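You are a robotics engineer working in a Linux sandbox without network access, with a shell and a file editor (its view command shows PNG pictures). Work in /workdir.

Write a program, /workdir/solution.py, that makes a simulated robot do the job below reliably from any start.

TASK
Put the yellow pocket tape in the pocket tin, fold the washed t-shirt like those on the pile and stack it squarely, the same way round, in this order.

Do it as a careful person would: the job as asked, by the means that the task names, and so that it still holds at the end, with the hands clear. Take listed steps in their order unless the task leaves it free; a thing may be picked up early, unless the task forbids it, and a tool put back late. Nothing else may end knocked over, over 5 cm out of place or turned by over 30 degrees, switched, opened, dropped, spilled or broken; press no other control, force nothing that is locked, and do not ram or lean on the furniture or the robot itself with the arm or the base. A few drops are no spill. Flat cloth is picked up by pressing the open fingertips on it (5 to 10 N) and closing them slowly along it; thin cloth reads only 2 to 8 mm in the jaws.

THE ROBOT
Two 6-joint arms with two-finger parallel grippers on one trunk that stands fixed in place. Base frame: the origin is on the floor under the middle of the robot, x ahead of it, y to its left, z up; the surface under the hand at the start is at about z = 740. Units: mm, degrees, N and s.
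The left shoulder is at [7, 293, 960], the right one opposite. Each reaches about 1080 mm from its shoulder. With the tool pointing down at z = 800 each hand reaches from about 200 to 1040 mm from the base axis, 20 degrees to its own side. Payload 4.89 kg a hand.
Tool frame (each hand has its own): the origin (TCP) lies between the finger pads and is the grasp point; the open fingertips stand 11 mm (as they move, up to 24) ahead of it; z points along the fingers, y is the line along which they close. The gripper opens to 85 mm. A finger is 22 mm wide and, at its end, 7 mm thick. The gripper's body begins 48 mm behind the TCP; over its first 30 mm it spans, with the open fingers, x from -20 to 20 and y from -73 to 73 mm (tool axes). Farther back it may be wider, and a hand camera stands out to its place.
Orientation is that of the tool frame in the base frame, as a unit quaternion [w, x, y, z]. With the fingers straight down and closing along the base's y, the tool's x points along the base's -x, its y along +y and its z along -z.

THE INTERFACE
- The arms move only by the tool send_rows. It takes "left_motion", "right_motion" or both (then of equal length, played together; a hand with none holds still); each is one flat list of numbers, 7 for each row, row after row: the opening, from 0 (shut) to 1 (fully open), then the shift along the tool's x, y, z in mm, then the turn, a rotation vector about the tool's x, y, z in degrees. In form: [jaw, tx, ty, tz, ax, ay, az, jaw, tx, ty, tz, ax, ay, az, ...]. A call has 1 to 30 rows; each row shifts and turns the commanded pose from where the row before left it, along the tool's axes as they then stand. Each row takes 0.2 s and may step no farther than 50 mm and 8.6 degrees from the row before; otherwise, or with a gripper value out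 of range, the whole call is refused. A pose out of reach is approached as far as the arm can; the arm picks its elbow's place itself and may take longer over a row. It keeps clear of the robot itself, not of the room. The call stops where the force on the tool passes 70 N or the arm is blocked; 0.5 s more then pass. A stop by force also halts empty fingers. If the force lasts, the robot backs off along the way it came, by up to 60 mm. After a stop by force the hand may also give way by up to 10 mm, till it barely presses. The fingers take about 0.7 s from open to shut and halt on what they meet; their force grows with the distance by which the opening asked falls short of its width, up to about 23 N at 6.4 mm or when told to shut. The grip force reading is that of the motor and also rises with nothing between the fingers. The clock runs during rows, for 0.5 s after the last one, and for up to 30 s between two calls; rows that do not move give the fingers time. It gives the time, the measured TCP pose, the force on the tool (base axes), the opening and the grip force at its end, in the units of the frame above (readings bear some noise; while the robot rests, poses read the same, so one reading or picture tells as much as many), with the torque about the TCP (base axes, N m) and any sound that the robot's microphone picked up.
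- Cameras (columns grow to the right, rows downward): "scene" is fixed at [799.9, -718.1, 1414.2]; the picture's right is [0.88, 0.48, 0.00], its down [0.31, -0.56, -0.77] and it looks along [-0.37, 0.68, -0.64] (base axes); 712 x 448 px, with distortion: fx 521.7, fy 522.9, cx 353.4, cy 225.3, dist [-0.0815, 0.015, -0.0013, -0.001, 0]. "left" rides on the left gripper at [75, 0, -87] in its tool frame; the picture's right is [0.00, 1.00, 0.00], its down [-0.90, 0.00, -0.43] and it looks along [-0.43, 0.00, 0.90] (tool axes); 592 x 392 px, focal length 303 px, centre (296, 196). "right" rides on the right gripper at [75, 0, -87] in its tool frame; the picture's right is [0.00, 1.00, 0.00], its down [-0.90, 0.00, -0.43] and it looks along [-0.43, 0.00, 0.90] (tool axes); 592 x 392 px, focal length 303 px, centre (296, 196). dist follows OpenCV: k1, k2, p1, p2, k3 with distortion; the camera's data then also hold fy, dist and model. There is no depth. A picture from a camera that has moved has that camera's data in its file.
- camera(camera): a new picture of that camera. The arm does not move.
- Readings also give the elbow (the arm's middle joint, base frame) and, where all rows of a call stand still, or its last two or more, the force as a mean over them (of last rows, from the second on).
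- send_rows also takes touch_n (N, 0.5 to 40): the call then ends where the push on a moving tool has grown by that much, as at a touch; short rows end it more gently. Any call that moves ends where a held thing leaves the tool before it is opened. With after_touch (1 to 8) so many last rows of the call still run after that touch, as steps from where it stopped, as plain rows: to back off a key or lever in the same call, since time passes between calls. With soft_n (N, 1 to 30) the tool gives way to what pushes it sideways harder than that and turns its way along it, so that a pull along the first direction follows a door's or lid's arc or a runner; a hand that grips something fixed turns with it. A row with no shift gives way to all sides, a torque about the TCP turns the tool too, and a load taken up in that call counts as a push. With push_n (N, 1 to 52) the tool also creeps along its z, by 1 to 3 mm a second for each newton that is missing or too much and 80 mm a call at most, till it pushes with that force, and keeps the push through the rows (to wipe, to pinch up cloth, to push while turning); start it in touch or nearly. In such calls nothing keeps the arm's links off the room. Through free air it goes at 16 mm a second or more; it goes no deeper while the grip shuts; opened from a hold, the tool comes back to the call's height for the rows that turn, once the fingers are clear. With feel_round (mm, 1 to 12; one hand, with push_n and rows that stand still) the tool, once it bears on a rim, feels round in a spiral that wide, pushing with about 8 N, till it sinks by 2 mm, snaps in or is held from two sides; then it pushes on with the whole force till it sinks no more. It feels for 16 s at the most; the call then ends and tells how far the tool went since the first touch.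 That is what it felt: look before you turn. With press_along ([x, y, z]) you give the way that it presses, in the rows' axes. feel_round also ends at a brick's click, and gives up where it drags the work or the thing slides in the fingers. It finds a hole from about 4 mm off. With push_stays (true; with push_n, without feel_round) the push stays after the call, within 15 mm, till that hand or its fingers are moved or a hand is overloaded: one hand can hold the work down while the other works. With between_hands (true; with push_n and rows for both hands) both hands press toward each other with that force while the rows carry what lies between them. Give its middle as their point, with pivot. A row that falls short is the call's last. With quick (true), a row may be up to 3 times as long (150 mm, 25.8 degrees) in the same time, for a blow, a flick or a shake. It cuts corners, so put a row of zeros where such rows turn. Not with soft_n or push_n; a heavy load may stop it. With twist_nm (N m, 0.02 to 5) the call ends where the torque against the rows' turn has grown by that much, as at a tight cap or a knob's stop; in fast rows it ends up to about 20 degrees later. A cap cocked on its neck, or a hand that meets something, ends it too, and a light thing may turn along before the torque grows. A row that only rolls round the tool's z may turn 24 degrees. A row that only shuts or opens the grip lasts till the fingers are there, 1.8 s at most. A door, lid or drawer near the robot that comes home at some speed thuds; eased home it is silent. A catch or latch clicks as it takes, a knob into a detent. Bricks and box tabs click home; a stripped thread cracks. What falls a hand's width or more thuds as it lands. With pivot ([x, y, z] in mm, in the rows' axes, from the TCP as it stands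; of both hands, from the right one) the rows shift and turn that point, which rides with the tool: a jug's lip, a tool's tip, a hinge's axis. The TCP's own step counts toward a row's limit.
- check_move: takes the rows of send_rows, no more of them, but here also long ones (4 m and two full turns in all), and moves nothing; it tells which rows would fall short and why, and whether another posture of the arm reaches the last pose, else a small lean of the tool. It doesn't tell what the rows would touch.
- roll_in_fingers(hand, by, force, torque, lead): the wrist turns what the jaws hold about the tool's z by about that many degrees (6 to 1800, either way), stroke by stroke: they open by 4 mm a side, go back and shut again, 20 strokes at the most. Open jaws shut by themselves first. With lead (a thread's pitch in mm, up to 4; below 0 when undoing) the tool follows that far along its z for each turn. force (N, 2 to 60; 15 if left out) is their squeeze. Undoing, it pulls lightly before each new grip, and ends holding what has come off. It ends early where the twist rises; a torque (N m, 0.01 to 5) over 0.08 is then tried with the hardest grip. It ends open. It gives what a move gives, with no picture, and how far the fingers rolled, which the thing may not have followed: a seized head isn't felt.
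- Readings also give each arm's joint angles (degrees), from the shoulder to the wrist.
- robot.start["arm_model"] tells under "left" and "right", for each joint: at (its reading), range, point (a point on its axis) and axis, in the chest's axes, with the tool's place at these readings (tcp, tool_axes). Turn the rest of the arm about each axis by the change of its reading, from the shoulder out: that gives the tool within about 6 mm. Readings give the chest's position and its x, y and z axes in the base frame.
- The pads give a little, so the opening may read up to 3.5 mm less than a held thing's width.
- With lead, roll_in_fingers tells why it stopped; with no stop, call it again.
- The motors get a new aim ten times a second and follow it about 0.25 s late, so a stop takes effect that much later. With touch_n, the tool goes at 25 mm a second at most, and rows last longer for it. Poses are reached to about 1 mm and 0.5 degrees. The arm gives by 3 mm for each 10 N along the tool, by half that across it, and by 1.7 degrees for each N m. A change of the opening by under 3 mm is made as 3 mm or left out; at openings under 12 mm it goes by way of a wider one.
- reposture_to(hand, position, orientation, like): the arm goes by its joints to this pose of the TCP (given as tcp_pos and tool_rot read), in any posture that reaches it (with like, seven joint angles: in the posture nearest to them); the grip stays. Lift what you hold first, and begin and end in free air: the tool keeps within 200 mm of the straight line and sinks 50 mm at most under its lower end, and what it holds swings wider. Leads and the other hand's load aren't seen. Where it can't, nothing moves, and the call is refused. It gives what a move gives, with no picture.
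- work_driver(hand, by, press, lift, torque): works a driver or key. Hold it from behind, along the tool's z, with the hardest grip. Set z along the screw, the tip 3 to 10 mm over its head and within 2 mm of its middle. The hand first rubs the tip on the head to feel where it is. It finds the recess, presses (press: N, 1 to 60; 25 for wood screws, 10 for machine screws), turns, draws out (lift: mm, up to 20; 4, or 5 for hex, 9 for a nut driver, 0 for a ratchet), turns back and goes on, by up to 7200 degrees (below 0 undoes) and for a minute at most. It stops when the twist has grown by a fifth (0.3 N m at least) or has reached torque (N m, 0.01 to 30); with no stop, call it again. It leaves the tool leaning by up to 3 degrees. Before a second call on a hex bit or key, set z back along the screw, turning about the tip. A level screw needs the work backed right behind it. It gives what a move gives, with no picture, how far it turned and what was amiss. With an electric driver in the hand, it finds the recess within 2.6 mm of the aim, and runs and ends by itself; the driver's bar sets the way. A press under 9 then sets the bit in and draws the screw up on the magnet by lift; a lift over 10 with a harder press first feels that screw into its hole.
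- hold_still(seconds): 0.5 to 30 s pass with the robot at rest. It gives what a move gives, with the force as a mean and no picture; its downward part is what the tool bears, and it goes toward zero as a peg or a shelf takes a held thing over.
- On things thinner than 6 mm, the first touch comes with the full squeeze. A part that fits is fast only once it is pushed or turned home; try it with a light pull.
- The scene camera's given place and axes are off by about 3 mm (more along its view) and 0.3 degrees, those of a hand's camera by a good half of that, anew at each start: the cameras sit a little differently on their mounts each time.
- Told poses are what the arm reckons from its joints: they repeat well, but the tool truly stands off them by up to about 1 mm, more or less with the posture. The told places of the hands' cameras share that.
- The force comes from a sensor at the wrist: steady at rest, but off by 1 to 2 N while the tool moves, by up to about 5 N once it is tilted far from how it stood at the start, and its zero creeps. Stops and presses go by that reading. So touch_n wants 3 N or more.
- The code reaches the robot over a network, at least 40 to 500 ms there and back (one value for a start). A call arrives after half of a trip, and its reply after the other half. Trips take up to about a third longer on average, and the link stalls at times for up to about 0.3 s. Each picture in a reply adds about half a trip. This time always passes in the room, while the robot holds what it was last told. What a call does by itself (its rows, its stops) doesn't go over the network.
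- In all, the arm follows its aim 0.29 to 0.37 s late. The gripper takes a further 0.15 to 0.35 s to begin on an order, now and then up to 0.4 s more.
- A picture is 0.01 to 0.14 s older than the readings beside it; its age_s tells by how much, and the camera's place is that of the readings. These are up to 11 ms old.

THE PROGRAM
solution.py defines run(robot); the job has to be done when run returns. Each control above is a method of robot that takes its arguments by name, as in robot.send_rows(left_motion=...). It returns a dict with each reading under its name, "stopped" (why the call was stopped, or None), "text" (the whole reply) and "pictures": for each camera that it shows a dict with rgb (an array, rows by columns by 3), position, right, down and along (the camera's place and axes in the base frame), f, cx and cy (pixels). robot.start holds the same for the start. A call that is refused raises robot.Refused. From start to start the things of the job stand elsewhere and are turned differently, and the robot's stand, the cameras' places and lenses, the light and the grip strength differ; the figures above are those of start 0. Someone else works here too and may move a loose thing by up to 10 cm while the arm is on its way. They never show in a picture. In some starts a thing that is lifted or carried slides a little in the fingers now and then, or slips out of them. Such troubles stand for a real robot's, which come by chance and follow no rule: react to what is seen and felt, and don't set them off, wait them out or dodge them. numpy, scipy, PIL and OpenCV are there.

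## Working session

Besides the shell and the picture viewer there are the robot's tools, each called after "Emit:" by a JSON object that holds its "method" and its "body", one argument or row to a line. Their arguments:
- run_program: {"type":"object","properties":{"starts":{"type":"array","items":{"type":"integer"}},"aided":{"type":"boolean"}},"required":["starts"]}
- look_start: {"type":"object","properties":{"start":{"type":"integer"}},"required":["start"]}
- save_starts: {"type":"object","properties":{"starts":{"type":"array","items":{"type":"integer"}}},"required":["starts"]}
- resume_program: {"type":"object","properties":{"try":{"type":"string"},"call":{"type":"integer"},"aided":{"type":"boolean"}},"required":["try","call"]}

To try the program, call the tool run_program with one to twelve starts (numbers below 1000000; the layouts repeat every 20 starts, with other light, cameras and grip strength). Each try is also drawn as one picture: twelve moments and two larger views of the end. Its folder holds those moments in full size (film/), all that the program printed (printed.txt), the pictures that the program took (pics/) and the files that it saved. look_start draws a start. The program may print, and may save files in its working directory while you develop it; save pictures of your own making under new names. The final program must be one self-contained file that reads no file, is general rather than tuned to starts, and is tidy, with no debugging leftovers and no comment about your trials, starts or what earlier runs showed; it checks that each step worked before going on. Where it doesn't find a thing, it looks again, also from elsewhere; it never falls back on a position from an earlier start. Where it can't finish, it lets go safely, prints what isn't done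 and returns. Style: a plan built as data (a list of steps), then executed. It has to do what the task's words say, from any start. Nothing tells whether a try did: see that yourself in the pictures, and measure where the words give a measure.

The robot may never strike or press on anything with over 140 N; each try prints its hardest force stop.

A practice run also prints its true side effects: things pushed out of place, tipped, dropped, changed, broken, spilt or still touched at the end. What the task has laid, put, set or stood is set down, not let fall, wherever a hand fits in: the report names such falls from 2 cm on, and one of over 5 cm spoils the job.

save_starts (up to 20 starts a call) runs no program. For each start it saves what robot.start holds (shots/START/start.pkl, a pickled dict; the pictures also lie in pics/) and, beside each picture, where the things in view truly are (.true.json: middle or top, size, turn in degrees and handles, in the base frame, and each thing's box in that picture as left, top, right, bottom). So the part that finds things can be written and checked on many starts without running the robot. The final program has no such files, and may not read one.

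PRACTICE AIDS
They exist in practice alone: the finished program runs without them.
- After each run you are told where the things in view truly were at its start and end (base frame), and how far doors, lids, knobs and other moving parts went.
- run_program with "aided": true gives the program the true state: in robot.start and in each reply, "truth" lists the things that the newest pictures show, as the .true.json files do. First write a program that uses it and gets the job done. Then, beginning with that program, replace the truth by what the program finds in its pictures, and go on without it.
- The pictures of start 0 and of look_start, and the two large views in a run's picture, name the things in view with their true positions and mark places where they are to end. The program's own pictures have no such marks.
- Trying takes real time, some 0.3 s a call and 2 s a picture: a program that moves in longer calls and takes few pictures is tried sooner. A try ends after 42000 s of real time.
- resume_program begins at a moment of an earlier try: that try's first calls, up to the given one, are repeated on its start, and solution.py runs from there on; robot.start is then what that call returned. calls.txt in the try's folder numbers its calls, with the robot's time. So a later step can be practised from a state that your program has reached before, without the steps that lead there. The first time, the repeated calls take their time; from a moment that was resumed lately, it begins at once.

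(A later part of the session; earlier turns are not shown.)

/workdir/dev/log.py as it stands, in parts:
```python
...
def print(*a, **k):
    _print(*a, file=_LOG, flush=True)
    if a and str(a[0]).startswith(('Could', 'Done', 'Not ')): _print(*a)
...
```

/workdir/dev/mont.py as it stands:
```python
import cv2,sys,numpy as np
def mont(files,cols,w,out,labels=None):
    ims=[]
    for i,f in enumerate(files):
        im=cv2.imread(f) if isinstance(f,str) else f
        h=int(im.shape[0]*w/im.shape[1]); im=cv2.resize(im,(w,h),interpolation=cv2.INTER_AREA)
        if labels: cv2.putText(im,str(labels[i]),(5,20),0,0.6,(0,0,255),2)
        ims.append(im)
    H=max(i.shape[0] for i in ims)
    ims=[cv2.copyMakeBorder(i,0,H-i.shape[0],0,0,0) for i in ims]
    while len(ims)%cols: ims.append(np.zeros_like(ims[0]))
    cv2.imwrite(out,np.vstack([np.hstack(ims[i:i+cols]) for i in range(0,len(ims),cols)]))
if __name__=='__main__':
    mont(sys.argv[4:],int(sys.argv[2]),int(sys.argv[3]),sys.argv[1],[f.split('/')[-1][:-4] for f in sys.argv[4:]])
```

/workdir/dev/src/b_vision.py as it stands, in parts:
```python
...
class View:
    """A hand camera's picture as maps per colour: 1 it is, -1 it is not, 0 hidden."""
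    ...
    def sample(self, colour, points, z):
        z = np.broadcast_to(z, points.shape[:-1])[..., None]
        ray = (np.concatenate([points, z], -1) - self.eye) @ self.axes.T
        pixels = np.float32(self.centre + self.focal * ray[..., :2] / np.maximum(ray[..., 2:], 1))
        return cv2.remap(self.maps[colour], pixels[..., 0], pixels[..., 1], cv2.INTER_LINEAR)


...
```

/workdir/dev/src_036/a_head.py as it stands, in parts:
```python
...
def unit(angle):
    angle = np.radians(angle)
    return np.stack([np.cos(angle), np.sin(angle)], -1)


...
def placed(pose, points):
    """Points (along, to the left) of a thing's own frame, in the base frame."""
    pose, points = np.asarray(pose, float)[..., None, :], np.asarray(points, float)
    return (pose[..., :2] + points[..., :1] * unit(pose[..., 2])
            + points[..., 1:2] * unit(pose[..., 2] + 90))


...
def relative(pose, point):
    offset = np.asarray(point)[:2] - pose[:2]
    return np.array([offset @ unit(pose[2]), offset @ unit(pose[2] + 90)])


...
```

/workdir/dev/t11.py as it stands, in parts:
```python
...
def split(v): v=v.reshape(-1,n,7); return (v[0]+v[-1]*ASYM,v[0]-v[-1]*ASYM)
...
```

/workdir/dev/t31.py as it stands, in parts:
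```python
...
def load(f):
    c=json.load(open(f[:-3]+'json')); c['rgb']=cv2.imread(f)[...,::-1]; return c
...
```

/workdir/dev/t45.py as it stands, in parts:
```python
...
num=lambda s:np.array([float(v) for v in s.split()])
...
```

View /workdir/dev/a.png

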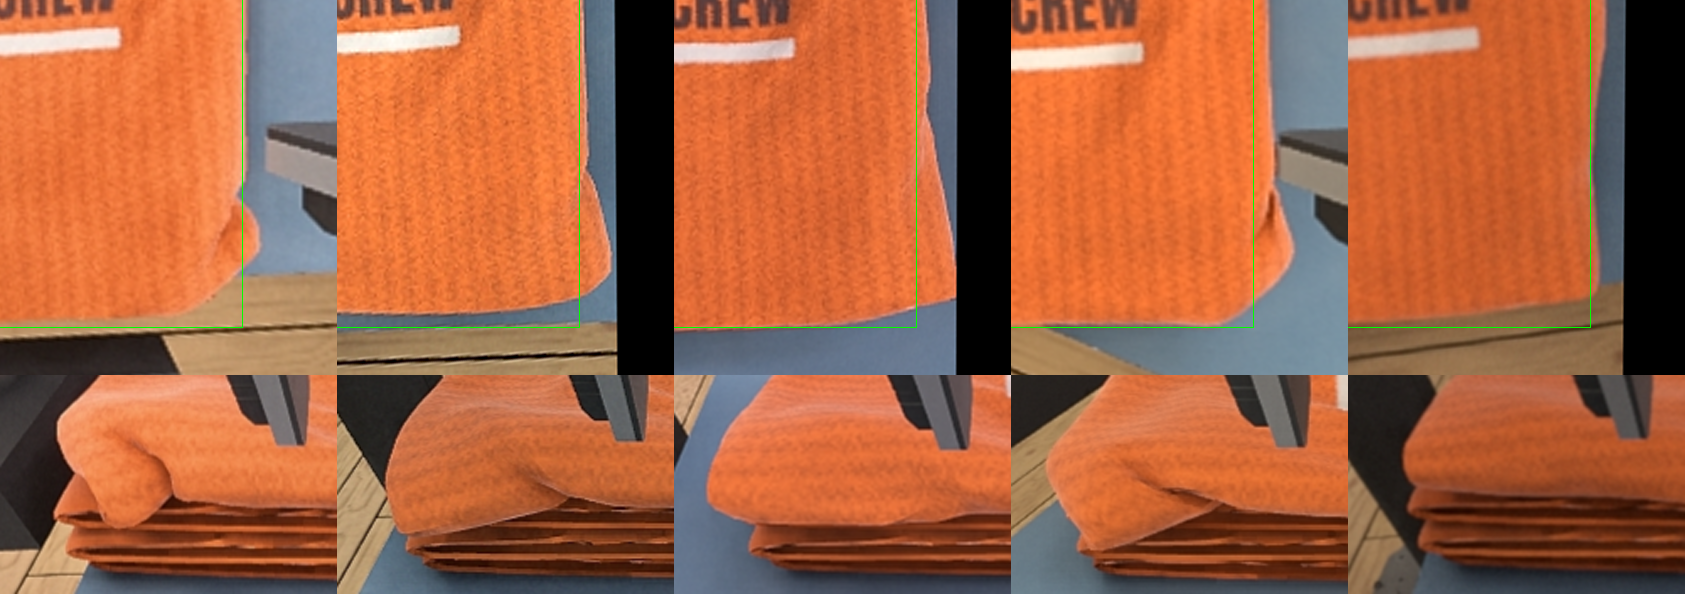

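```bash
cd /workdir/dev; export OMP_NUM_THREADS=1; cat > t48.py <<'E'
import sys,glob,re,json,pickle
from t45 import *
for f in sorted(glob.glob('/workdir/runs/0[23]*/stack.pkl'),key=lambda f:(int(f.split('start')[-1].split('/')[0])%20,f)):
    d=pickle.load(open(f,'rb')); log=open(f[:-9]+'log.txt').read(); i=log.rfind('found half-folded')
    v=View(d['top']); pose=d['pose']
    S=np.arange(-170,131,10)
    e=np.array([100+(v.sample('cloth',placed(pose,np.array((0,-100))+np.arange(90)[:,None,None]*np.array((0,-1))+np.array([(s+k,0) for k in (-3,0,3)])),808)>0).mean(1).sum() for s in S])
    L=[l for l in log[i:].split('\n') if 'fold<fold_onto_pile' in l and 'pinch' not in l and 'release' not in l and 'approach' not in l and l.count('|')==2]
    P=np.array([[num(x) for x in re.findall(r'\| \[([^\]]*)\]',l)] for l in L])
    if not len(P): continue
    t=np.array([relative(pose,p[0]) for p in P]); k=t[:,1].argmin(); p=P[k,0]
    w=re.findall(r' w([\d.]+)',L[k])
    n=int(f.split('start')[-1].split('/')[0])
    print(f'L{n%20:2d}',f.split('/')[3][:3],n,f"{d['label']:4s}",'pitch %3.0f roll %3.0f'%(p[4:]@unit(pose[2]),p[4:]@unit(pose[2]+90)),'yaw %4.0f'%(p[3]-pose[2]),'w',w[0],'corner %3.0f mid %3.0f'%(e[:8].max(),np.median(e[9:])),'PLEAT' if e[:8].max()-e[8:14].mean()>7 else '')
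E
python t48.py
```

```text
L 0 025 4000 B    pitch -10 roll -29 yaw -181 w 34.1 corner 164 mid 147 
L 0 026 4060 G    pitch -12 roll -37 yaw -180 w 33.5 corner 146 mid 145 
L 0 037 7400      pitch -10 roll -46 yaw -180 w 7.2 corner 152 mid 144 PLEAT
L 1 020 2001 B    pitch  10 roll -28 yaw    0 w 7.6 corner 146 mid 150 
L 1 022 3001      pitch   6 roll -19 yaw   -0 w 34.0 corner 140 mid 135 
L 1 037 7401      pitch  -9 roll -57 yaw   -0 w 7.2 corner 146 mid 147 
L 2 022 3002      pitch   5 roll -20 yaw   -0 w 34.4 corner 153 mid 141 PLEAT
L 2 026 4042 E    pitch   4 roll -21 yaw    0 w 33.6 corner 148 mid 146 
L 3 022 3003      pitch   3 roll -22 yaw    0 w 34.3 corner 136 mid 137 
L 4 020 1984 A    pitch  14 roll -17 yaw -181 w 7.2 corner 138 mid 134 
L 4 025 4024 D    pitch  -4 roll -19 yaw -180 w 33.6 corner 159 mid 142 PLEAT
L 4 037 7404      pitch -10 roll -55 yaw -180 w 6.8 corner 146 mid 143 
L 5 022 3005      pitch  11 roll -18 yaw    0 w 33.6 corner 148 mid 144 
L 5 026 4005 B    pitch   8 roll -15 yaw   -0 w 33.9 corner 168 mid 142 PLEAT
L 5 026 4025 D    pitch   7 roll -15 yaw   -0 w 34.0 corner 153 mid 140 PLEAT
L 5 026 4045 E    pitch  12 roll -18 yaw   -0 w 34.5 corner 145 mid 142 
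L 5 026 4065 G    pitch   8 roll -22 yaw    0 w 34.4 corner 135 mid 138 
L 5 031 7005 H    pitch  18 roll -38 yaw    0 w 5.2 corner 146 mid 140 
L 5 031 7025 S    pitch  16 roll -39 yaw   -0 w 6.4 corner 144 mid 147 
L 5 032 7045 U    pitch  11 roll -42 yaw    0 w 7.2 corner 166 mid 151 PLEAT
L 5 032 7065 W    pitch  15 roll -37 yaw   -0 w 6.8 corner 133 mid 134 
L 5 032 7085 T    pitch  16 roll -39 yaw   -0 w 6.8 corner 167 mid 145 PLEAT
L 5 033 7105 C    pitch   8 roll -47 yaw    0 w 6.4 corner 154 mid 147 
L 5 033 7125 I    pitch  16 roll -41 yaw    0 w 7.6 corner 134 mid 144 
L 5 033 7145 P    pitch  17 roll -38 yaw   -0 w 6.1 corner 155 mid 141 PLEAT
L 5 035 7205 Y28  pitch  18 roll -45 yaw   12 w 5.5 corner 152 mid 142 PLEAT
L 5 035 7225 L28  pitch  18 roll -45 yaw   12 w 6.6 corner 148 mid 142 
L 5 036 7245 P    pitch  17 roll -40 yaw  -25 w 6.5 corner 156 mid 146 
L 5 036 7265 A    pitch   7 roll -47 yaw   -1 w 7.1 corner 154 mid 145 
L 5 036 7285 B    pitch  13 roll -41 yaw  -26 w 7.1 corner 163 mid 142 PLEAT
L 5 036 7305 Z    pitch   9 roll -45 yaw  -25 w 5.2 corner 150 mid 146 
L 5 037 7405      pitch  -9 roll -57 yaw   -0 w 6.5 corner 144 mid 141 
L 6 020 1986 A    pitch  12 roll -30 yaw   -0 w 5.9 corner 141 mid 140 
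L 6 026 4006 B    pitch   7 roll -18 yaw   -0 w 34.4 corner 168 mid 148 PLEAT
L 6 031 7026 S    pitch   9 roll -53 yaw    0 w 6.7 corner 141 mid 145 
L 6 035 7206 B38  pitch  13 roll -58 yaw   12 w 5.5 corner 154 mid 145 
L 6 037 7406      pitch  -9 roll -54 yaw   -0 w 6.7 corner 137 mid 135 
L 7 020 2007 B    pitch   2 roll -32 yaw    0 w 5.9 corner 152 mid 149 
L 7 025 4047 E    pitch  -0 roll -22 yaw   -0 w 33.6 corner 140 mid 139 
L 8 020 2008 B    pitch   5 roll -27 yaw -179 w 7.2 corner 140 mid 142 
L 8 022 3008      pitch   9 roll -23 yaw   -0 w 33.9 corner 132 mid 143 
L 8 026 4068 G    pitch   9 roll -19 yaw    0 w 34.0 corner 149 mid 150 
L 8 031 7008 H    pitch   6 roll -56 yaw   -0 w 7.2 corner 155 mid 148 PLEAT
L 8 035 7208 L11  pitch   7 roll -51 yaw   12 w 7.2 corner 158 mid 138 PLEAT
L 8 037 7408      pitch -10 roll -49 yaw   -0 w 5.2 corner 149 mid 140 
L 9 022 3009      pitch  10 roll -20 yaw    0 w 34.0 corner 152 mid 139 PLEAT
L 9 025 4009 B    pitch   8 roll -16 yaw    0 w 33.6 corner 166 mid 155 PLEAT
L 9 025 4029 D    pitch   6 roll -14 yaw   -0 w 34.1 corner 150 mid 142 
L 9 025 4049 E    pitch  10 roll -23 yaw   -0 w 33.9 corner 133 mid 137 
L 9 025 4069 G    pitch   9 roll -23 yaw   -0 w 33.8 corner 167 mid 142 PLEAT
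L 9 031 7009 H    pitch  15 roll -48 yaw    1 w 5.9 corner 152 mid 145 PLEAT
L 9 031 7029 S    pitch  20 roll -46 yaw   -0 w 8.1 corner 148 mid 145 
L 9 032 7049 U    pitch  13 roll -49 yaw    0 w 7.9 corner 156 mid 156 
L 9 032 7069 W    pitch  20 roll -45 yaw   -0 w 6.4 corner 167 mid 141 PLEAT
L 9 032 7089 T    pitch  12 roll -44 yaw   -0 w 5.5 corner 148 mid 147 
L 9 033 7109 C    pitch  11 roll -48 yaw   -0 w 7.1 corner 141 mid 143 
L 9 033 7129 I    pitch  15 roll -46 yaw   -0 w 4.0 corner 162 mid 147 PLEAT
L 9 033 7149 P    pitch  20 roll -46 yaw    0 w 6.7 corner 155 mid 144 PLEAT
L 9 035 7209 T34  pitch  19 roll -46 yaw   12 w 4.9 corner 163 mid 152 PLEAT
L 9 035 7229 Y19  pitch  19 roll -49 yaw   12 w 4.8 corner 155 mid 145 
L 9 036 7249 W    pitch  15 roll -45 yaw    0 w 6.4 corner 169 mid 153 PLEAT
L 9 036 7269 K    pitch  19 roll -46 yaw   25 w 6.0 corner 159 mid 147 PLEAT
L 9 036 7289 J    pitch  17 roll -46 yaw   -0 w 6.5 corner 152 mid 141 
L 9 037 7409      pitch -10 roll -55 yaw   -0 w 6.4 corner 150 mid 150 
L10 020 2010 B    pitch  17 roll -24 yaw    0 w 6.8 corner 149 mid 152 
L10 026 4030 D    pitch   9 roll -14 yaw    0 w 34.1 corner 160 mid 141 PLEAT
L10 031 7010 H    pitch  12 roll -39 yaw    1 w 7.9 corner 145 mid 146 
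L10 031 7030 S    pitch  20 roll -37 yaw    0 w 8.0 corner 133 mid 136 
L10 032 7050 U    pitch   9 roll -45 yaw    1 w 6.3 corner 156 mid 156 
L10 032 7070 W    pitch  17 roll -36 yaw   -0 w 7.5 corner 144 mid 138 
L10 032 7090 T    pitch  15 roll -39 yaw   -0 w 4.4 corner 143 mid 147 
L10 033 7110 C    pitch  19 roll -36 yaw   -0 w 7.6 corner 154 mid 142 PLEAT
L10 033 7130 I    pitch  11 roll -41 yaw   -0 w 6.8 corner 163 mid 145 PLEAT
L10 033 7150 P    pitch  18 roll -38 yaw    0 w 7.1 corner 159 mid 147 PLEAT
L10 035 7210 S42  pitch  19 roll -43 yaw   12 w 7.5 corner 159 mid 138 PLEAT
L10 036 7250 R    pitch   6 roll -44 yaw   25 w 6.8 corner 143 mid 143 
L10 037 7410      pitch  -8 roll -57 yaw   -0 w 6.8 corner 151 mid 146 
L11 020 1991 A    pitch  -1 roll -32 yaw   -1 w 6.6 corner 145 mid 136 PLEAT
L11 022 3011      pitch   9 roll -23 yaw   -0 w 34.4 corner 148 mid 140 PLEAT
L12 020 2012 B    pitch  -2 roll -28 yaw   -0 w 4.1 corner 152 mid 148 
L12 022 3012      pitch  -1 roll -21 yaw -180 w 33.6 corner 142 mid 139 
L12 035 7212 L0   pitch  -6 roll -43 yaw -180 w 6.8 corner 151 mid 143 
L12 037 7412      pitch -10 roll -43 yaw -179 w 6.1 corner 139 mid 145 
L13 022 3013      pitch   9 roll -20 yaw    0 w 34.1 corner 151 mid 142 PLEAT
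L13 025 4013 B    pitch   6 roll -15 yaw    1 w 34.3 corner 156 mid 143 PLEAT
L13 025 4033 D    pitch   5 roll -16 yaw    0 w 34.0 corner 155 mid 141 PLEAT
L13 025 4053 E    pitch   9 roll -21 yaw    1 w 34.0 corner 142 mid 139 
L13 025 4073 G    pitch   8 roll -22 yaw   -0 w 34.0 corner 155 mid 148 PLEAT
L13 031 7013 H    pitch  11 roll -44 yaw    0 w 7.2 corner 148 mid 148 
L13 031 7033 S    pitch  12 roll -45 yaw   -0 w 6.4 corner 148 mid 147 
L13 035 7213 B19  pitch  10 roll -49 yaw   12 w 6.9 corner 147 mid 148 
L13 037 7413      pitch -10 roll -51 yaw    0 w 6.5 corner 163 mid 146 PLEAT
L14 022 3014      pitch   6 roll -23 yaw   -0 w 34.4 corner 141 mid 148 
L15 026 4015 B    pitch   2 roll -14 yaw    0 w 33.6 corner 152 mid 148 
L16 026 4036 D    pitch   3 roll -14 yaw    1 w 34.0 corner 147 mid 146 
L16 035 7216 T25  pitch   7 roll -48 yaw   12 w 7.3 corner 156 mid 147 
L17 020 1997 A    pitch   9 roll -38 yaw    1 w 5.1 corner 142 mid 145 
L17 026 4057 E    pitch  15 roll -24 yaw    0 w 33.6 corner 138 mid 142 
L17 031 7017 H    pitch  26 roll -44 yaw   -0 w 8.0 corner 137 mid 143 
L17 031 7037 S    pitch  25 roll -48 yaw   -0 w 6.4 corner 144 mid 145 
L17 032 7057 U    pitch  27 roll -43 yaw    1 w 7.2 corner 147 mid 143 PLEAT
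L17 032 7077 W    pitch  25 roll -48 yaw   -1 w 6.5 corner 133 mid 140 
L17 032 7097 T    pitch  21 roll -53 yaw    1 w 7.7 corner 152 mid 146 PLEAT
L17 033 7117 C    pitch  18 roll -45 yaw   -0 w 7.1 corner 142 mid 139 
L17 033 7137 I    pitch  17 roll -49 yaw    0 w 6.5 corner 168 mid 145 PLEAT
L17 033 7157 P    pitch  28 roll -42 yaw   -0 w 5.9 corner 133 mid 132 
L17 035 7217 L44  pitch  22 roll -46 yaw   12 w 6.1 corner 151 mid 143 
L17 035 7237 N39  pitch  23 roll -52 yaw   12 w 5.9 corner 153 mid 141 PLEAT
L17 036 7257 W    pitch  19 roll -46 yaw   -0 w 6.9 corner 158 mid 147 PLEAT
L17 036 7277 K    pitch  28 roll -44 yaw   25 w 6.0 corner 157 mid 148 
L17 036 7297 J    pitch   2 roll -56 yaw    0 w 6.8 corner 149 mid 136 
L17 036 7317 R    pitch  20 roll -48 yaw   -0 w 3.6 corner 152 mid 146 PLEAT
L17 037 7417      pitch  -2 roll -61 yaw   -0 w 6.0 corner 170 mid 148 PLEAT
L18 020 2018 B    pitch   4 roll -25 yaw -180 w 7.7 corner 156 mid 145 
L18 025 4078 G    pitch   9 roll -25 yaw   -0 w 34.3 corner 147 mid 147 
L19 022 3019      pitch  -4 roll -30 yaw -180 w 34.3 corner 152 mid 143 
L19 037 7419      pitch  -9 roll -50 yaw    0 w 7.3 corner 167 mid 152 PLEAT
```

```bash
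cd /workdir; ls runs | sed 's/_start.*//' | uniq -c | tr '\n' ';'; echo; ls runs | head -40 | tr '\n' ' '; echo; cd dev; for f in e1 e2 e3 e4 e5 e6 e7 x1 x2 x3 x4 x5 x6 x7 x8 x9 x10 x11 x12 x13 optC test_planC; do echo "== $f: $(grep -m2 -E '^(#|""")' $f.py | tr '\n' ' ' | cut -c1-220)"; done
```

```text
      1 002;      1 003;      1 004;      2 005;     12 006;      6 007;      8 008;     12 009;      6 010;      3 011;      4 012;      6 013;      1 014;      1 015;      1 016;      1 017;      6 018;     12 019;     12 020;      6 021;     12 022;     12 025;     12 026;      1 027;      1 028;      1 029;      1 030;     12 031;     12 032;     12 033;     12 034;     12 035;     12 036;     12 037;
002_start0 003_start10 004_start4 005_start10 005_start9 006_start0 006_start1 006_start10 006_start11 006_start2 006_start3 006_start4 006_start5 006_start6 006_start7 006_start8 006_start9 007_start1 007_start10 007_start15 007_start3 007_start5 007_start7 008_start12 008_start13 008_start14 008_start15 008_start16 008_start17 008_start18 008_start19 009_start0 009_start1 009_start11 009_start12 009_start13 009_start14 009_start15 009_start16 009_start17 
== e1: 
== e2: 
== e3: 
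== e4: 
== e5: 
== e6: 
== e7: 
== x1: 
== x2: 
== x3: 
== x4: 
== x5: 
== x6: 
== x7: 
== x8: 
== x9: 
== x10: 
== x11: 
== x12: 
== x13: # ======================= EXPERIMENT: several lay-outs per start 
== optC: 
== test_planC: 
```

```bash
cd /workdir/dev; for f in e1 e3 e5 e7 optC; do echo "=== $f"; cut -c1-200 $f.py | head -40; done; for f in x1 x2 x3 x4 x5 x6 x7 x8 x9 x10 x11 x12; do echo "== $f: $(head -4 $f.py | tr '\n' ' ' | cut -c1-260)"; done
```

```text
=== e1

def run(robot):
    b = Bot(robot)
    print(b.last['truth'])
    sh = b.truth('washed')[0]; cx, cy = sh['centre'][:2]
    t0 = time.time()
    rep = b.go(right=([cx - 60, cy - 545, 1100], down(0, 25.5, 180)), left=([500, 330, 1150], down(0, 25.5, 180)))
    print(time.time() - t0, rep.keys(), rep['text'], list(rep['pictures']))
    b.pic('right'); b.pic('left'); print(b.last['truth'])
    b.go(right=([cx - 60, cy - 545, 950], down(0, 25.5, 180))); b.say()
    b.pic('right')
    b.go(right=([cx - 60, cy - 200, 850], down(-90, 35, -90))); b.say()
    b.pic('right')
    b.go(right=([cx - 60, cy - 200, 1100], down(0, 25.5, 180))); b.say()
    b.go(right=([cx - 60, cy, 1250], down(0, 25.5, 180))); b.say()
    b.pic('right'); b.pic('scene')
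    print(robot.check_move(left_motion=b.rows('left', [(np.array([800, -300, 800.]), down(), 1)]))['text'])
    print(time.time() - t0)
=== e3

def run(robot):
    b = Bot(robot)
    t0 = time.time()
    def chk(tag, **W):
        rep = robot.check_move(**{h + '_motion': b.rows(h, [(np.array(p, float), R, 1) for p, R in w]) for h, w in W.items()})
        print(tag, rep['text'].replace('\n', ' / '), [k for k in rep if k not in ('text', 'stopped', 'pictures')])
    rep = b.go(right=([928, -383, 850], down(0), .5), left=([313, -100, 950], down(0), .5)); b.say()
    chk('a', left=[([313, -383, 850], down())])
    chk('b', right=[([928, -383, 765], down())])
    rep = b.go(left=([313, -383, 850], down(0), .5)); print(rep['text'])
    b.pic('scene')
    chk('c', right=[([928, -383, 765], down())])
    rep = b.go(right=([600, -800, 950], down(0), .5)); print(rep['text'])
    chk('d', left=[([313, -383, 850], down())])
    chk('e', left=[([250, -383, 770], down())])
    chk('f', left=[([250, -483, 770], down(0, 25, -90))])
    chk('g', left=[([400, -483, 770], down(0, 25, -90))])
    print(time.time() - t0)
=== e5

def run(robot):
    b = Bot(robot)
    sh = b.truth('washed')[0]; cx, cy = sh['centre'][:2]
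    b.go(right=([cx - 100, cy - 430, 1200], down(0, 25.5, 180)), left=([cx - 100, cy + 430, 1200], down(0, 25.5, 180)))
    L = b.pic('left'); R = b.pic('right')
    print('PILE', [(t['centre'][0] - cx + 367, t['centre'][1] - cy, t['centre'][2], t['yaw'], t['size']) for t in b.truth('folded')])
    pickle.dump({'left': L, 'right': R, 'truth': b.last['truth']}, open('views.pkl', 'wb'))
=== e7
def piles(b, tag):
    b.pic('right'); print(tag, [(t['centre'], t['yaw'], t['tilt']) for t in b.truth('folded')])
def shove(b, c, ph, side, dist, lean, step):
    n = unit(ph + 90) * side; R = down(ph - 90, lean, ph + 90 * side); a = np.radians(lean)
    z = 744.5 + 11 * (np.cos(a) + np.sin(a)); off = 143 + 11 * (np.cos(a) + np.sin(a))
    p = np.r_[c[:2], z] - (off + 25) * n
    b.go(right=[(np.r_[p[:2], 900], R, 1), (p + [0, 0, 20],)], step=45); b.go(right=(p,), step=10); b.say('down')
    b.go(right=(p + 30 * n,), step=6); b.say('met'); b.pic('right')
    b.go(right=(p + (25 + dist) * n,), step=step); b.say('pushed'); b.pic('right')
    b.go(right=[(p + dist * n,), (p + dist * n + 150 * UP,)], step=30)
    return np.r_[c[:2], 0] + dist * n
def run(robot):
    import os; k = int(os.getcwd().split('start')[-1])
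    b = Bot(robot)
    sh = b.truth('washed')[0]; cx, cy = sh['centre'][:2]
    b.go(right=([cx - 100, cy - 430, 1200], down(0, 25.5, 180)), left=([cx - 100, cy + 430, 1200], down(0, 25.5, 180)))
    L = b.pic('left'); R = b.pic('right')
    print('PILE', [(t['centre'], t['yaw'], t['size']) for t in b.truth('folded')])
    pickle.dump({'left': L, 'right': R, 'truth': b.last['truth']}, open('views.pkl', 'wb'))
    p = max(b.truth('folded'), key=lambda t: t['centre'][2]); c = np.array(p['centre']); ph = p['yaw'] + 90
    lean = (0, 15, 25, 15)[k % 4]; step = (10, 10, 20, 25)[k % 4]; print('lean', lean, 'step', step)
    for side, dist in ((-1, 110), (1, 170), (-1, 60)):
        c = shove(b, c, ph, side, dist, lean, step); print('want', np.round(c))
        topview(b, c[0], c[1], 1100); piles(b, 'got')
=== optC
def option_c(sf=330, t=133, r=133, side=1, turn=0):
    dL, dR = 150 - t + 9, 148 - r
    first = Fold(430, [(sf, 0, 2, -90, 0), (sf, 0, 405, -90, 0)], [(695, 0, 380, -90, 10), (sf + 25, 0, 35, -90, 10), (sf + 5, 0, 12, -90, 10)], [(1, 35, 0), (2, 35, 1.5), (4, 25, 0)])
    mid = sf + 169; m = mid - 700 + 181
    second = Fold(268, [(mid, side * t, 4, turn, 0), (mid, side * (t - 100), 530 - dL, turn, 0)],
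        [(m, side * n, z, turn, 0) for n, z in ((48 + 2 * dR, 530 - dL), (-204 + dR, 272 - dL - dR), (-144 + dR, 265 - dL - dR), (111 - dL, 24), (136 - dL, 18))], [(1, 40, 0), (2, 35, 1.5), (4, 25, 0)
    area = mirrored([(sf - 3, 249), (395, 296), (530, 381), (660, 249), (700, 78)])
    thing = Thing('half-folded shirt', 'cloth', mirrored([(sf + 2, 249), (412, 249), (395, 296), (530, 381), (650, 249), (670, 143), (700, 78), (681, 0)]), 6, range(-180, 180, 3), 28)
    return first, second, thing, area, np.arange(-120, 121, 8)
== x1: def push_test(job):     global PUSH_SHARE     job.see_pile(); home = job.pile     skew, PUSH_SHARE = [(16, .85), (32, .85), (24, .85), (32, .6), (32, 1), (40, .85)][START % 6] 
== x2: DEV_PICS = 1 def side_folds(t, r, left_taper=0, right_taper=0):     dL, dR = 150 - t, 148 - r     tl = -np.degrees(left_taper / 605); tw = -2.2 + np.degrees((2 * right_taper + left_taper) / 605) 
== x3: def run(robot):     import re     rng = np.random.default_rng(START); hands = Hands(robot); hands.travel(dict(enumerate(PARKED))); out = []     ALL = sum([pickle.load(open(f'/workdir/dev/p{i}.pkl', 'rb')) for i in (0, 1)], []) 
== x4: STATE = {1: ([767.4, 442.6, -85.], [469., -404.5, -15.4], 995), 2: ([874.4, 444.5, -90.4], [503.3, -443.2, 1.], 1045),          4: ([357., -88.7, -14.2], [490.6, -492.7, 2.2], 1095), 6: ([833.9, 461.9, -89.8], [507.9, -414.7, -3.7], 1045),          14: ([392.6
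== x5: def option_c(sf=330, t=133, r=133, side=1, turn=0):     dL, dR = 150 - t + 9, 148 - r     first = Fold(430, [(sf, 0, 2, -90, 0), (sf, 0, 405, -90, 0)], [(695, 0, 380, -90, 10), (sf + 25, 0, 35, -90, 10), (sf + 5, 0, 12, -90, 10)], [(1, 35, 0), (2, 35, 1.5), (4
== x6: def option_c(sf=330, t=137, r=137, inset=35):     dL, dR = 150 - t + 9, 148 - r     first = Fold(430, [(sf, 0, 2, -90, 0), (sf, 0, 405, -90, 0)], [(695, 0, 380, -90, 10), (sf + 25, 0, 35, -90, 10), (sf + 5, 0, 12, -90, 10)], [(1, 35, 0), (2, 35, 1.5), (4, 25, 
== x7: LABEL = 'ABC'[START // 20 % 3] if LABEL == 'B': SIDE_FOLDS = SIDE_FOLDS._replace(moves=[(1, 40, 0), (2, 35, 1.5), (4, 25, 0), (6, 25, 0)]) 
== x8: def run(robot):     rng = np.random.default_rng(START); hands = Hands(robot); hands.travel(dict(enumerate(PARKED))); out = []     ALL = sum([pickle.load(open(f'/workdir/dev/q{i}.pkl', 'rb')) for i in (0, 1)], [])     sc = np.array([30, 30, 25, 6, 10, 10]); t0 
== x9: LABEL = 'BDEG'[START // 20 % 4] SIDE_FOLDS = dict(B=variant(134, 90, 86), D=variant(138, 104, 78), E=variant(148, 118, 114), G=variant(134, 98, 94, rise=-15, shear=0))[LABEL] print(LABEL, SIDE_FOLDS.lay) 
== x10:  LABEL = 'HS'[START // 20 % 2] SIDE_FOLDS = SIDE_FOLDS._replace(moves=SIDE_FOLDS.moves[:2] + dict(H=[(3, 30, 1.0), (6, 30, 0)], S=[(3, 20, 1.0), (4, 14, 0.5), (6, 20, 0)])[LABEL]) 
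== x11:  LABEL = 'TUW'[START // 20 % 3] SLOW = [(1, 40, 0), (2, 35, 1.5), (3, 20, 1.0), (4, 14, 0.5), (4.5, 20, 0), (6, 20, 0)] SIDE_FOLDS = dict(T=SIDE_FOLDS._replace(moves=SLOW[:2] + [(3, 12, 1.0), (4, 8, 1.0), (4.5, 9, 0.5), (6, 16, 0)]), 
== x12:  LABEL = _L _a = CREASE + V['inset']; _m = (_a + 628) / 2 SIDE_FOLDS = SIDE_FOLDS._replace(span=628 - _a, lift=[(_m, *r[1:]) for r in SIDE_FOLDS.lift], lay=[(r[0] + _m - 498 - V['dc'] / 3, *r[1:]) for r in V['lay'] or SIDE_FOLDS.lay], 
```

```bash
cd /workdir/dev; cat x2.py | cut -c1-250 | head -40; ls ../runs/012_* ../runs/013_start*/ | head -40; ls -d ../runs/01[0-8]*
```

```text
DEV_PICS = 1
def side_folds(t, r, left_taper=0, right_taper=0):
    dL, dR = 150 - t, 148 - r
    tl = -np.degrees(left_taper / 605); tw = -2.2 + np.degrees((2 * right_taper + left_taper) / 605)
    return SIDE_FOLDS._replace(lift=[(332, t, 2, tl, 0), (340, -50, 530 - dL, -45, 0)],
        lay=[(332, 48 + 2 * dR, 530 - dL, tw, 0), (332, -204 + dR, 272 - dL - dR, tw, 0), (332, -144 + dR, 265 - dL - dR, tw, 0), (332, 111 - dL, 16, tl, 0), (332, 136 - dL, 10, tl, 0)])
def cross_fold(span, roll, end=25):
    return CROSS_FOLD._replace(span=span, lay=[(185, 0, 395, -90, roll), (-155, 0, end + 15, -90, roll), (-178, 0, end, -90, roll)])
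SIDE_FOLDS, CROSS_FOLD = {
    1: (side_folds(133, 133), cross_fold(200, 20)),
    2: (side_folds(133, 133, 10, 10), cross_fold(200, 20)),
    6: (side_folds(124, 124), cross_fold(190, 20)),
    16: (side_folds(133, 133), cross_fold(200, 0)),
    14: (side_folds(128, 128, 10, 10), cross_fold(170, 10)),
    4: (side_folds(133, 133), cross_fold(220, 10, 35))}[START]
PLAN.insert(-2, ('views', sideviews))
PLAN.insert(-1, ('views', lambda job: sideviews(job, False)))
../runs/012_start1:
calls.txt
film
film.png
gaps.pkl
log.txt
pics
printed.txt
solution.py

../runs/012_start2:
calls.txt
film
film.png
gaps.pkl
log.txt
pics
printed.txt
solution.py

../runs/012_start3:
calls.txt
film
film.png
gaps.pkl
log.txt
pics
printed.txt
solution.py

../runs/012_start4:
calls.txt
film
film.png
gaps.pkl
log.txt
pics
printed.txt
solution.py

../runs/010_start1
../runs/010_start14
../runs/010_start16
../runs/010_start2
../runs/010_start4
../runs/010_start6
../runs/011_start1
../runs/011_start2
../runs/011_start3
../runs/012_start1
../runs/012_start2
../runs/012_start3
../runs/012_start4
../runs/013_start1
../runs/013_start14
../runs/013_start16
../runs/013_start2
../runs/013_start4
../runs/013_start6
../runs/014_start1
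../runs/015_start14
../runs/016_start1
../runs/017_start14
../runs/018_start1
../runs/018_start14
../runs/018_start16
../runs/018_start2
../runs/018_start4
../runs/018_start6
```

```bash
cd /workdir/dev; F=""; for r in 013_start1 013_start14 013_start16 013_start2 013_start4 013_start6; do F="$F $(ls ../runs/$r/pics/*right.png | tail -5 | head -4| tr '\n' ' ')"; done; python mont.py a.png 4 400 $F
```

```text
(no output)
```

View /workdir/dev/a.png

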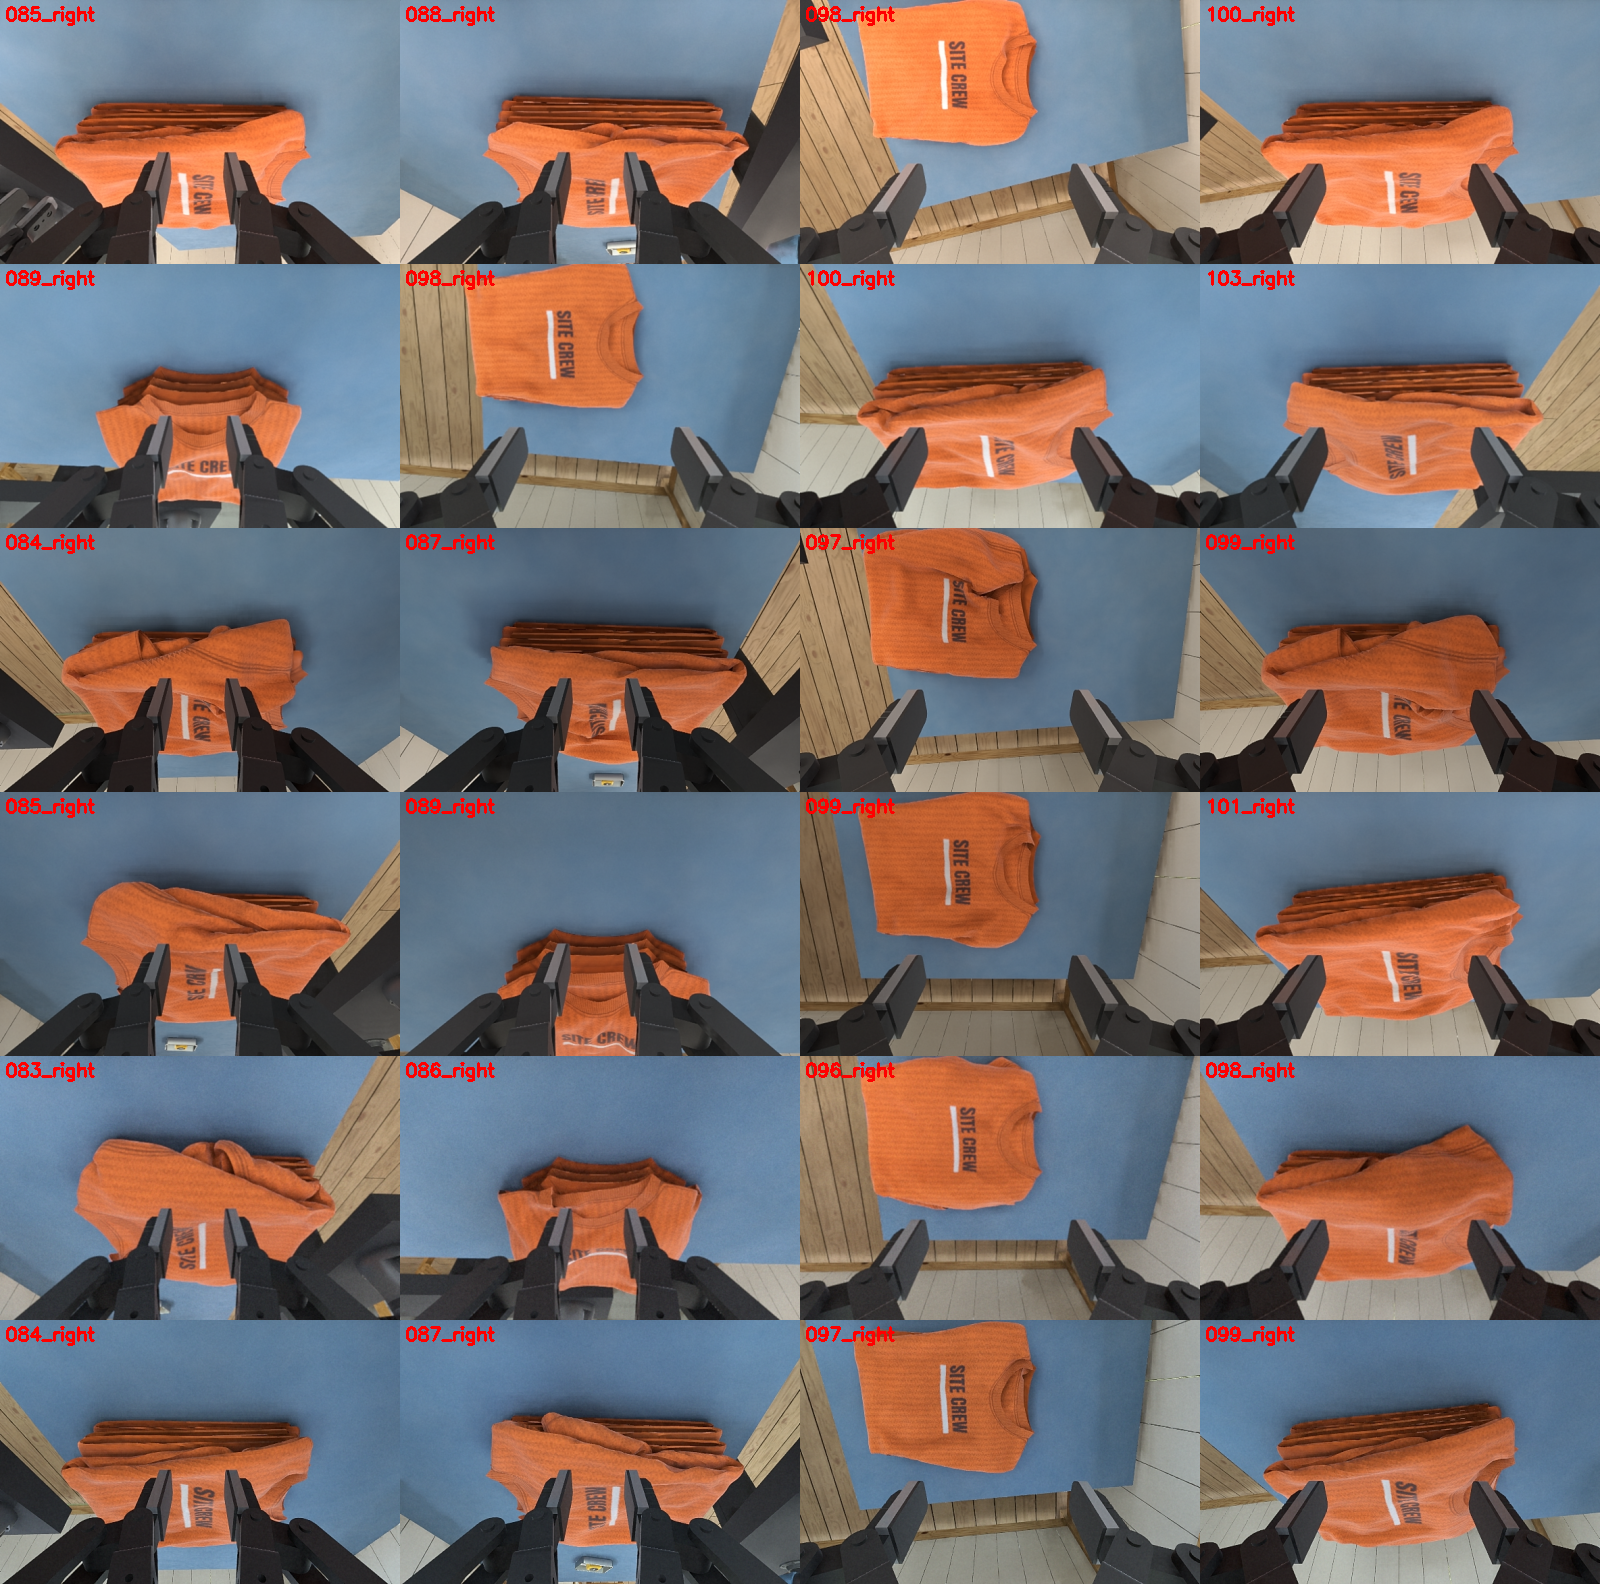

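```bash
cd /workdir/dev; cat var0.py var.py mkvar.py | cut -c1-330; cat x11.py x12.py | cut -c1-330; for r in 026_start4045 026_start4065 026_start4005 031_start7005; do grep -n -A12 'def variant\|^SIDE_FOLDS = Fold' ../runs/$r/solution.py | cut -c1-220 | head -30; break; done
```

```text
def variant(t0, f_end, f_turn, rise=12, shear=15, low=(69, 34), back=(55, 38), step=47, s=-19, span=260):
    Lr = 219 + t0; a = -(Lr - f_end + 25) / 2 + 2; end = a + Lr - f_end - 4; z = Lr + 9 - f_turn; t = z - Lr - 17 + a + f_end - 7; top = Lr + 152
    return SIDE_FOLDS._replace(lift=[(498, t0, 4, 0, 0, 0), (498, t0 - 100, top, 0, 0, 0)], span=span,
        lay=[(s, t + top - z - 18, top, 0, 0, 0), (s + shear, t, z, 0, rise, 0), (s + shear, t + back[0], z - back[1], 0, rise, 0), (s, end - low[0], low[1], 0, 0, 0), (s, end, 18, 0, 0, 0)],
        moves=[(1, 40, 0), (2, 35, 1.5), (6, step, 0)])
def variant(t0, f_end, f_turn, rise=12, shear=15, low=(69, 34), back=(55, 38), step=47, s=-19, span=260):
    Lr = 219 + t0; a = -(Lr - f_end + 25) / 2 + 2; end = a + Lr - f_end - 4; z = Lr + 9 - f_turn; t = z - Lr - 17 + a + f_end - 7; top = Lr + 152
    return SIDE_FOLDS._replace(lift=[(498, t0, 4, 0, 0, 0), (498, t0 - 100, top, 0, 0, 0)], span=span,
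        lay=[(s, t + top - z - 18, top, 0, 0, 0), (s + shear, t, z, 0, rise, 0), (s + shear, t + back[0], z - back[1], 0, rise, 0), (s, end - low[0], low[1], 0, 0, 0), (s, end, 18, 0, 0, 0)],
        moves=[(1, 40, 0), (2, 35, 1.5), (6, step, 0)])
"""dev build with per-start parameters: python mkvar.py "LABELS" "dict of dicts" """
import sys,subprocess
subprocess.run(['./build.sh','log.py','x12.py']); s=open('../solution.py').read()
def rep(a,b):
    global s
    assert s.count(a)==1,a; s=s.replace(a,b)
rep("BOTH = LEFT, RIGHT = 0, 1\n",f"""BOTH = LEFT, RIGHT = 0, 1
import os
_L = {sys.argv[1]!r}; _L = _L[int(os.getcwd().split('start')[-1]) // 20 % len(_L)]
V = dict(dc=0, inset=30, pitch=0, later=0, lay=None, moves=None); V.update({sys.argv[2]}[_L])
""")
rep("CREASE = 338 ","CREASE = 338 + V['dc'] ")
rep("lay=[(755, 0, 372, -90, 0, 10), (395, 0, 35, -90, 0, 20), (353, 0, 13, -90, 0, 22)]","lay=[(755 + V['dc'], 0, 372, -90, 0, 10), (395 + V['dc'], 0, 35, -90, 0, 20), (353 + V['dc'], 0, 13, -90, 0, 22)]")
rep("path[LEG * reached + 1:LEG * station + 1]","path[int(LEG * reached) + 1:int(LEG * station) + 1]")
rep("wanted = np.stack(np.broadcast_arrays(turns[0, ..., 0], rows","side = np.array([fold.thing is FOLDED, 0]); wanted = np.stack(np.broadcast_arrays(turns[0, ..., 0] + V['later'] * side * (rows[:, 2] > fold.floor + 60)[:, None, None], rows")
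rep("0.3 * turns[:1, ..., 0]","0.3 * (turns[:1, ..., 0] - V['pitch'] * side) * (1 + 2 * side * (V['pitch'] != 0))")
open('../solution.py','w').write(s)

LABEL = 'TUW'[START // 20 % 3]
SLOW = [(1, 40, 0), (2, 35, 1.5), (3, 20, 1.0), (4, 14, 0.5), (4.5, 20, 0), (6, 20, 0)]
SIDE_FOLDS = dict(T=SIDE_FOLDS._replace(moves=SLOW[:2] + [(3, 12, 1.0), (4, 8, 1.0), (4.5, 9, 0.5), (6, 16, 0)]),
                  U=variant(138, 104, 128)._replace(moves=SLOW),
                  W=variant(132, 104, 100, rise=34)._replace(moves=SLOW))[LABEL]
print(LABEL, SIDE_FOLDS.lay)
STOPS = []
def _follow(self, keys, **o):
    r = _follow0(self, keys, **o); f = sys._getframe(1)
    if f.f_code.co_name == 'fold' and f.f_locals['fold'].thing is FOLDED and f.f_locals.get('station', 0) >= 2:
        snap(self.robot, 'left'); STOPS.append((f.f_locals['station'], LAST[-1])); pickle.dump((f.f_locals['self'].pile, STOPS), open('stops.pkl', 'wb'))
    return r
Hands.follow = _follow

LABEL = _L
_a = CREASE + V['inset']; _m = (_a + 628) / 2
SIDE_FOLDS = SIDE_FOLDS._replace(span=628 - _a, lift=[(_m, *r[1:]) for r in SIDE_FOLDS.lift], lay=[(r[0] + _m - 498 - V['dc'] / 3, *r[1:]) for r in V['lay'] or SIDE_FOLDS.lay],
                                 moves=V['moves'] or [(1, 40, 0), (2, 35, 1.5), (3, 20, 0.5), (4, 14, 0), (4.5, 20, 0), (6, 20, 0)])
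print(LABEL, SIDE_FOLDS)
STOPS = []
def _follow(self, keys, **o):
    r = _follow0(self, keys, **o); f = sys._getframe(1)
    if f.f_code.co_name == 'fold' and f.f_locals['fold'].thing is FOLDED and f.f_locals.get('station', 0) >= 2:
        snap(self.robot, 'left'); STOPS.append((f.f_locals['station'], LAST[-1])); pickle.dump((f.f_locals['self'].pile, STOPS), open('stops.pkl', 'wb'))
    return r
Hands.follow = _follow
406:SIDE_FOLDS = Fold(thing=FOLDED, span=260, floor=PILE_TOP,
407-                  lift=[(498, 132, 4, 0, 0, 0), (498, 32, 503, 0, 0, 0)],
408-                  lay=[(-19, 80, 503, 0, 0, 0), (-4, -145, 260, 0, 12, 0), (-4, -90, 222, 0, 12, 0),
409-                       (-19, 40, 34, 0, 0, 0), (-19, 109, 18, 0, 0, 0)],
410-                  moves=[(1, 40, 0), (2, 35, 1.5), (6, 47, 0)], opening=0.7, thickness=5.3)
411-LEG = 4                             # poses of a path from one station to the next
412-BRUSH = 15                          # by so much the cloth's edge may meet the tin or the pile
413-FOLDED_BODY = rectangle(CREASE, 660, -BODY_HALF, BODY_HALF)
414-FOLDED_AREA = mirrored([(CREASE - 5, 255), (405, 305), (590, 310), (660, 245), (705, 78)])
415-
416-
417-def stations(pose, table, floor):
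418-    """A fold's stations in the base frame, for one pose or many."""
--
1037:def variant(t0, f_end, f_turn, rise=12, shear=15, low=(69, 34), back=(55, 38), step=47, s=-19, span=260):
1038-    Lr = 219 + t0; a = -(Lr - f_end + 25) / 2 + 2; end = a + Lr - f_end - 4; z = Lr + 9 - f_turn; t = z - Lr - 17 + a + f_end - 7; top = Lr + 152
1039-    return SIDE_FOLDS._replace(lift=[(498, t0, 4, 0, 0, 0), (498, t0 - 100, top, 0, 0, 0)], span=span,
1040-        lay=[(s, t + top - z - 18, top, 0, 0, 0), (s + shear, t, z, 0, rise, 0), (s + shear, t + back[0], z - back[1], 0, rise, 0), (s, end - low[0], low[1], 0, 0, 0), (s, end, 18, 0, 0, 0)],
1041-        moves=[(1, 40, 0), (2, 35, 1.5), (6, step, 0)])
1042-LABEL = 'BDEG'[START // 20 % 4]
1043-SIDE_FOLDS = dict(B=variant(134, 90, 86), D=variant(138, 104, 78), E=variant(148, 118, 114), G=variant(134, 98, 94, rise=-15, shear=0))[LABEL]
1044-print(LABEL, SIDE_FOLDS.lay)
```

```bash
cd /workdir/dev; cat > t49.py <<'E'
import sys,glob,pickle,numpy as np,cv2
from mont import mont
cells=[];lab=[]
for n in sys.argv[2:]:
    pile,S=pickle.load(open(glob.glob(f'/workdir/runs/03[23]_start{n}/stops.pkl')[0],'rb'))
    for st,p in S:
        if st in eval(sys.argv[1]): cells.append(np.array(p['rgb'])[...,::-1].copy()); lab.append(f'{n} st{st}')
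mont(cells,len(eval(sys.argv[1])),440,'a.png',lab)
E
python t49.py "(2,3,4,4.5)" 7085 7069 7137 7065 7109 7077
```

```text
(no output)
```

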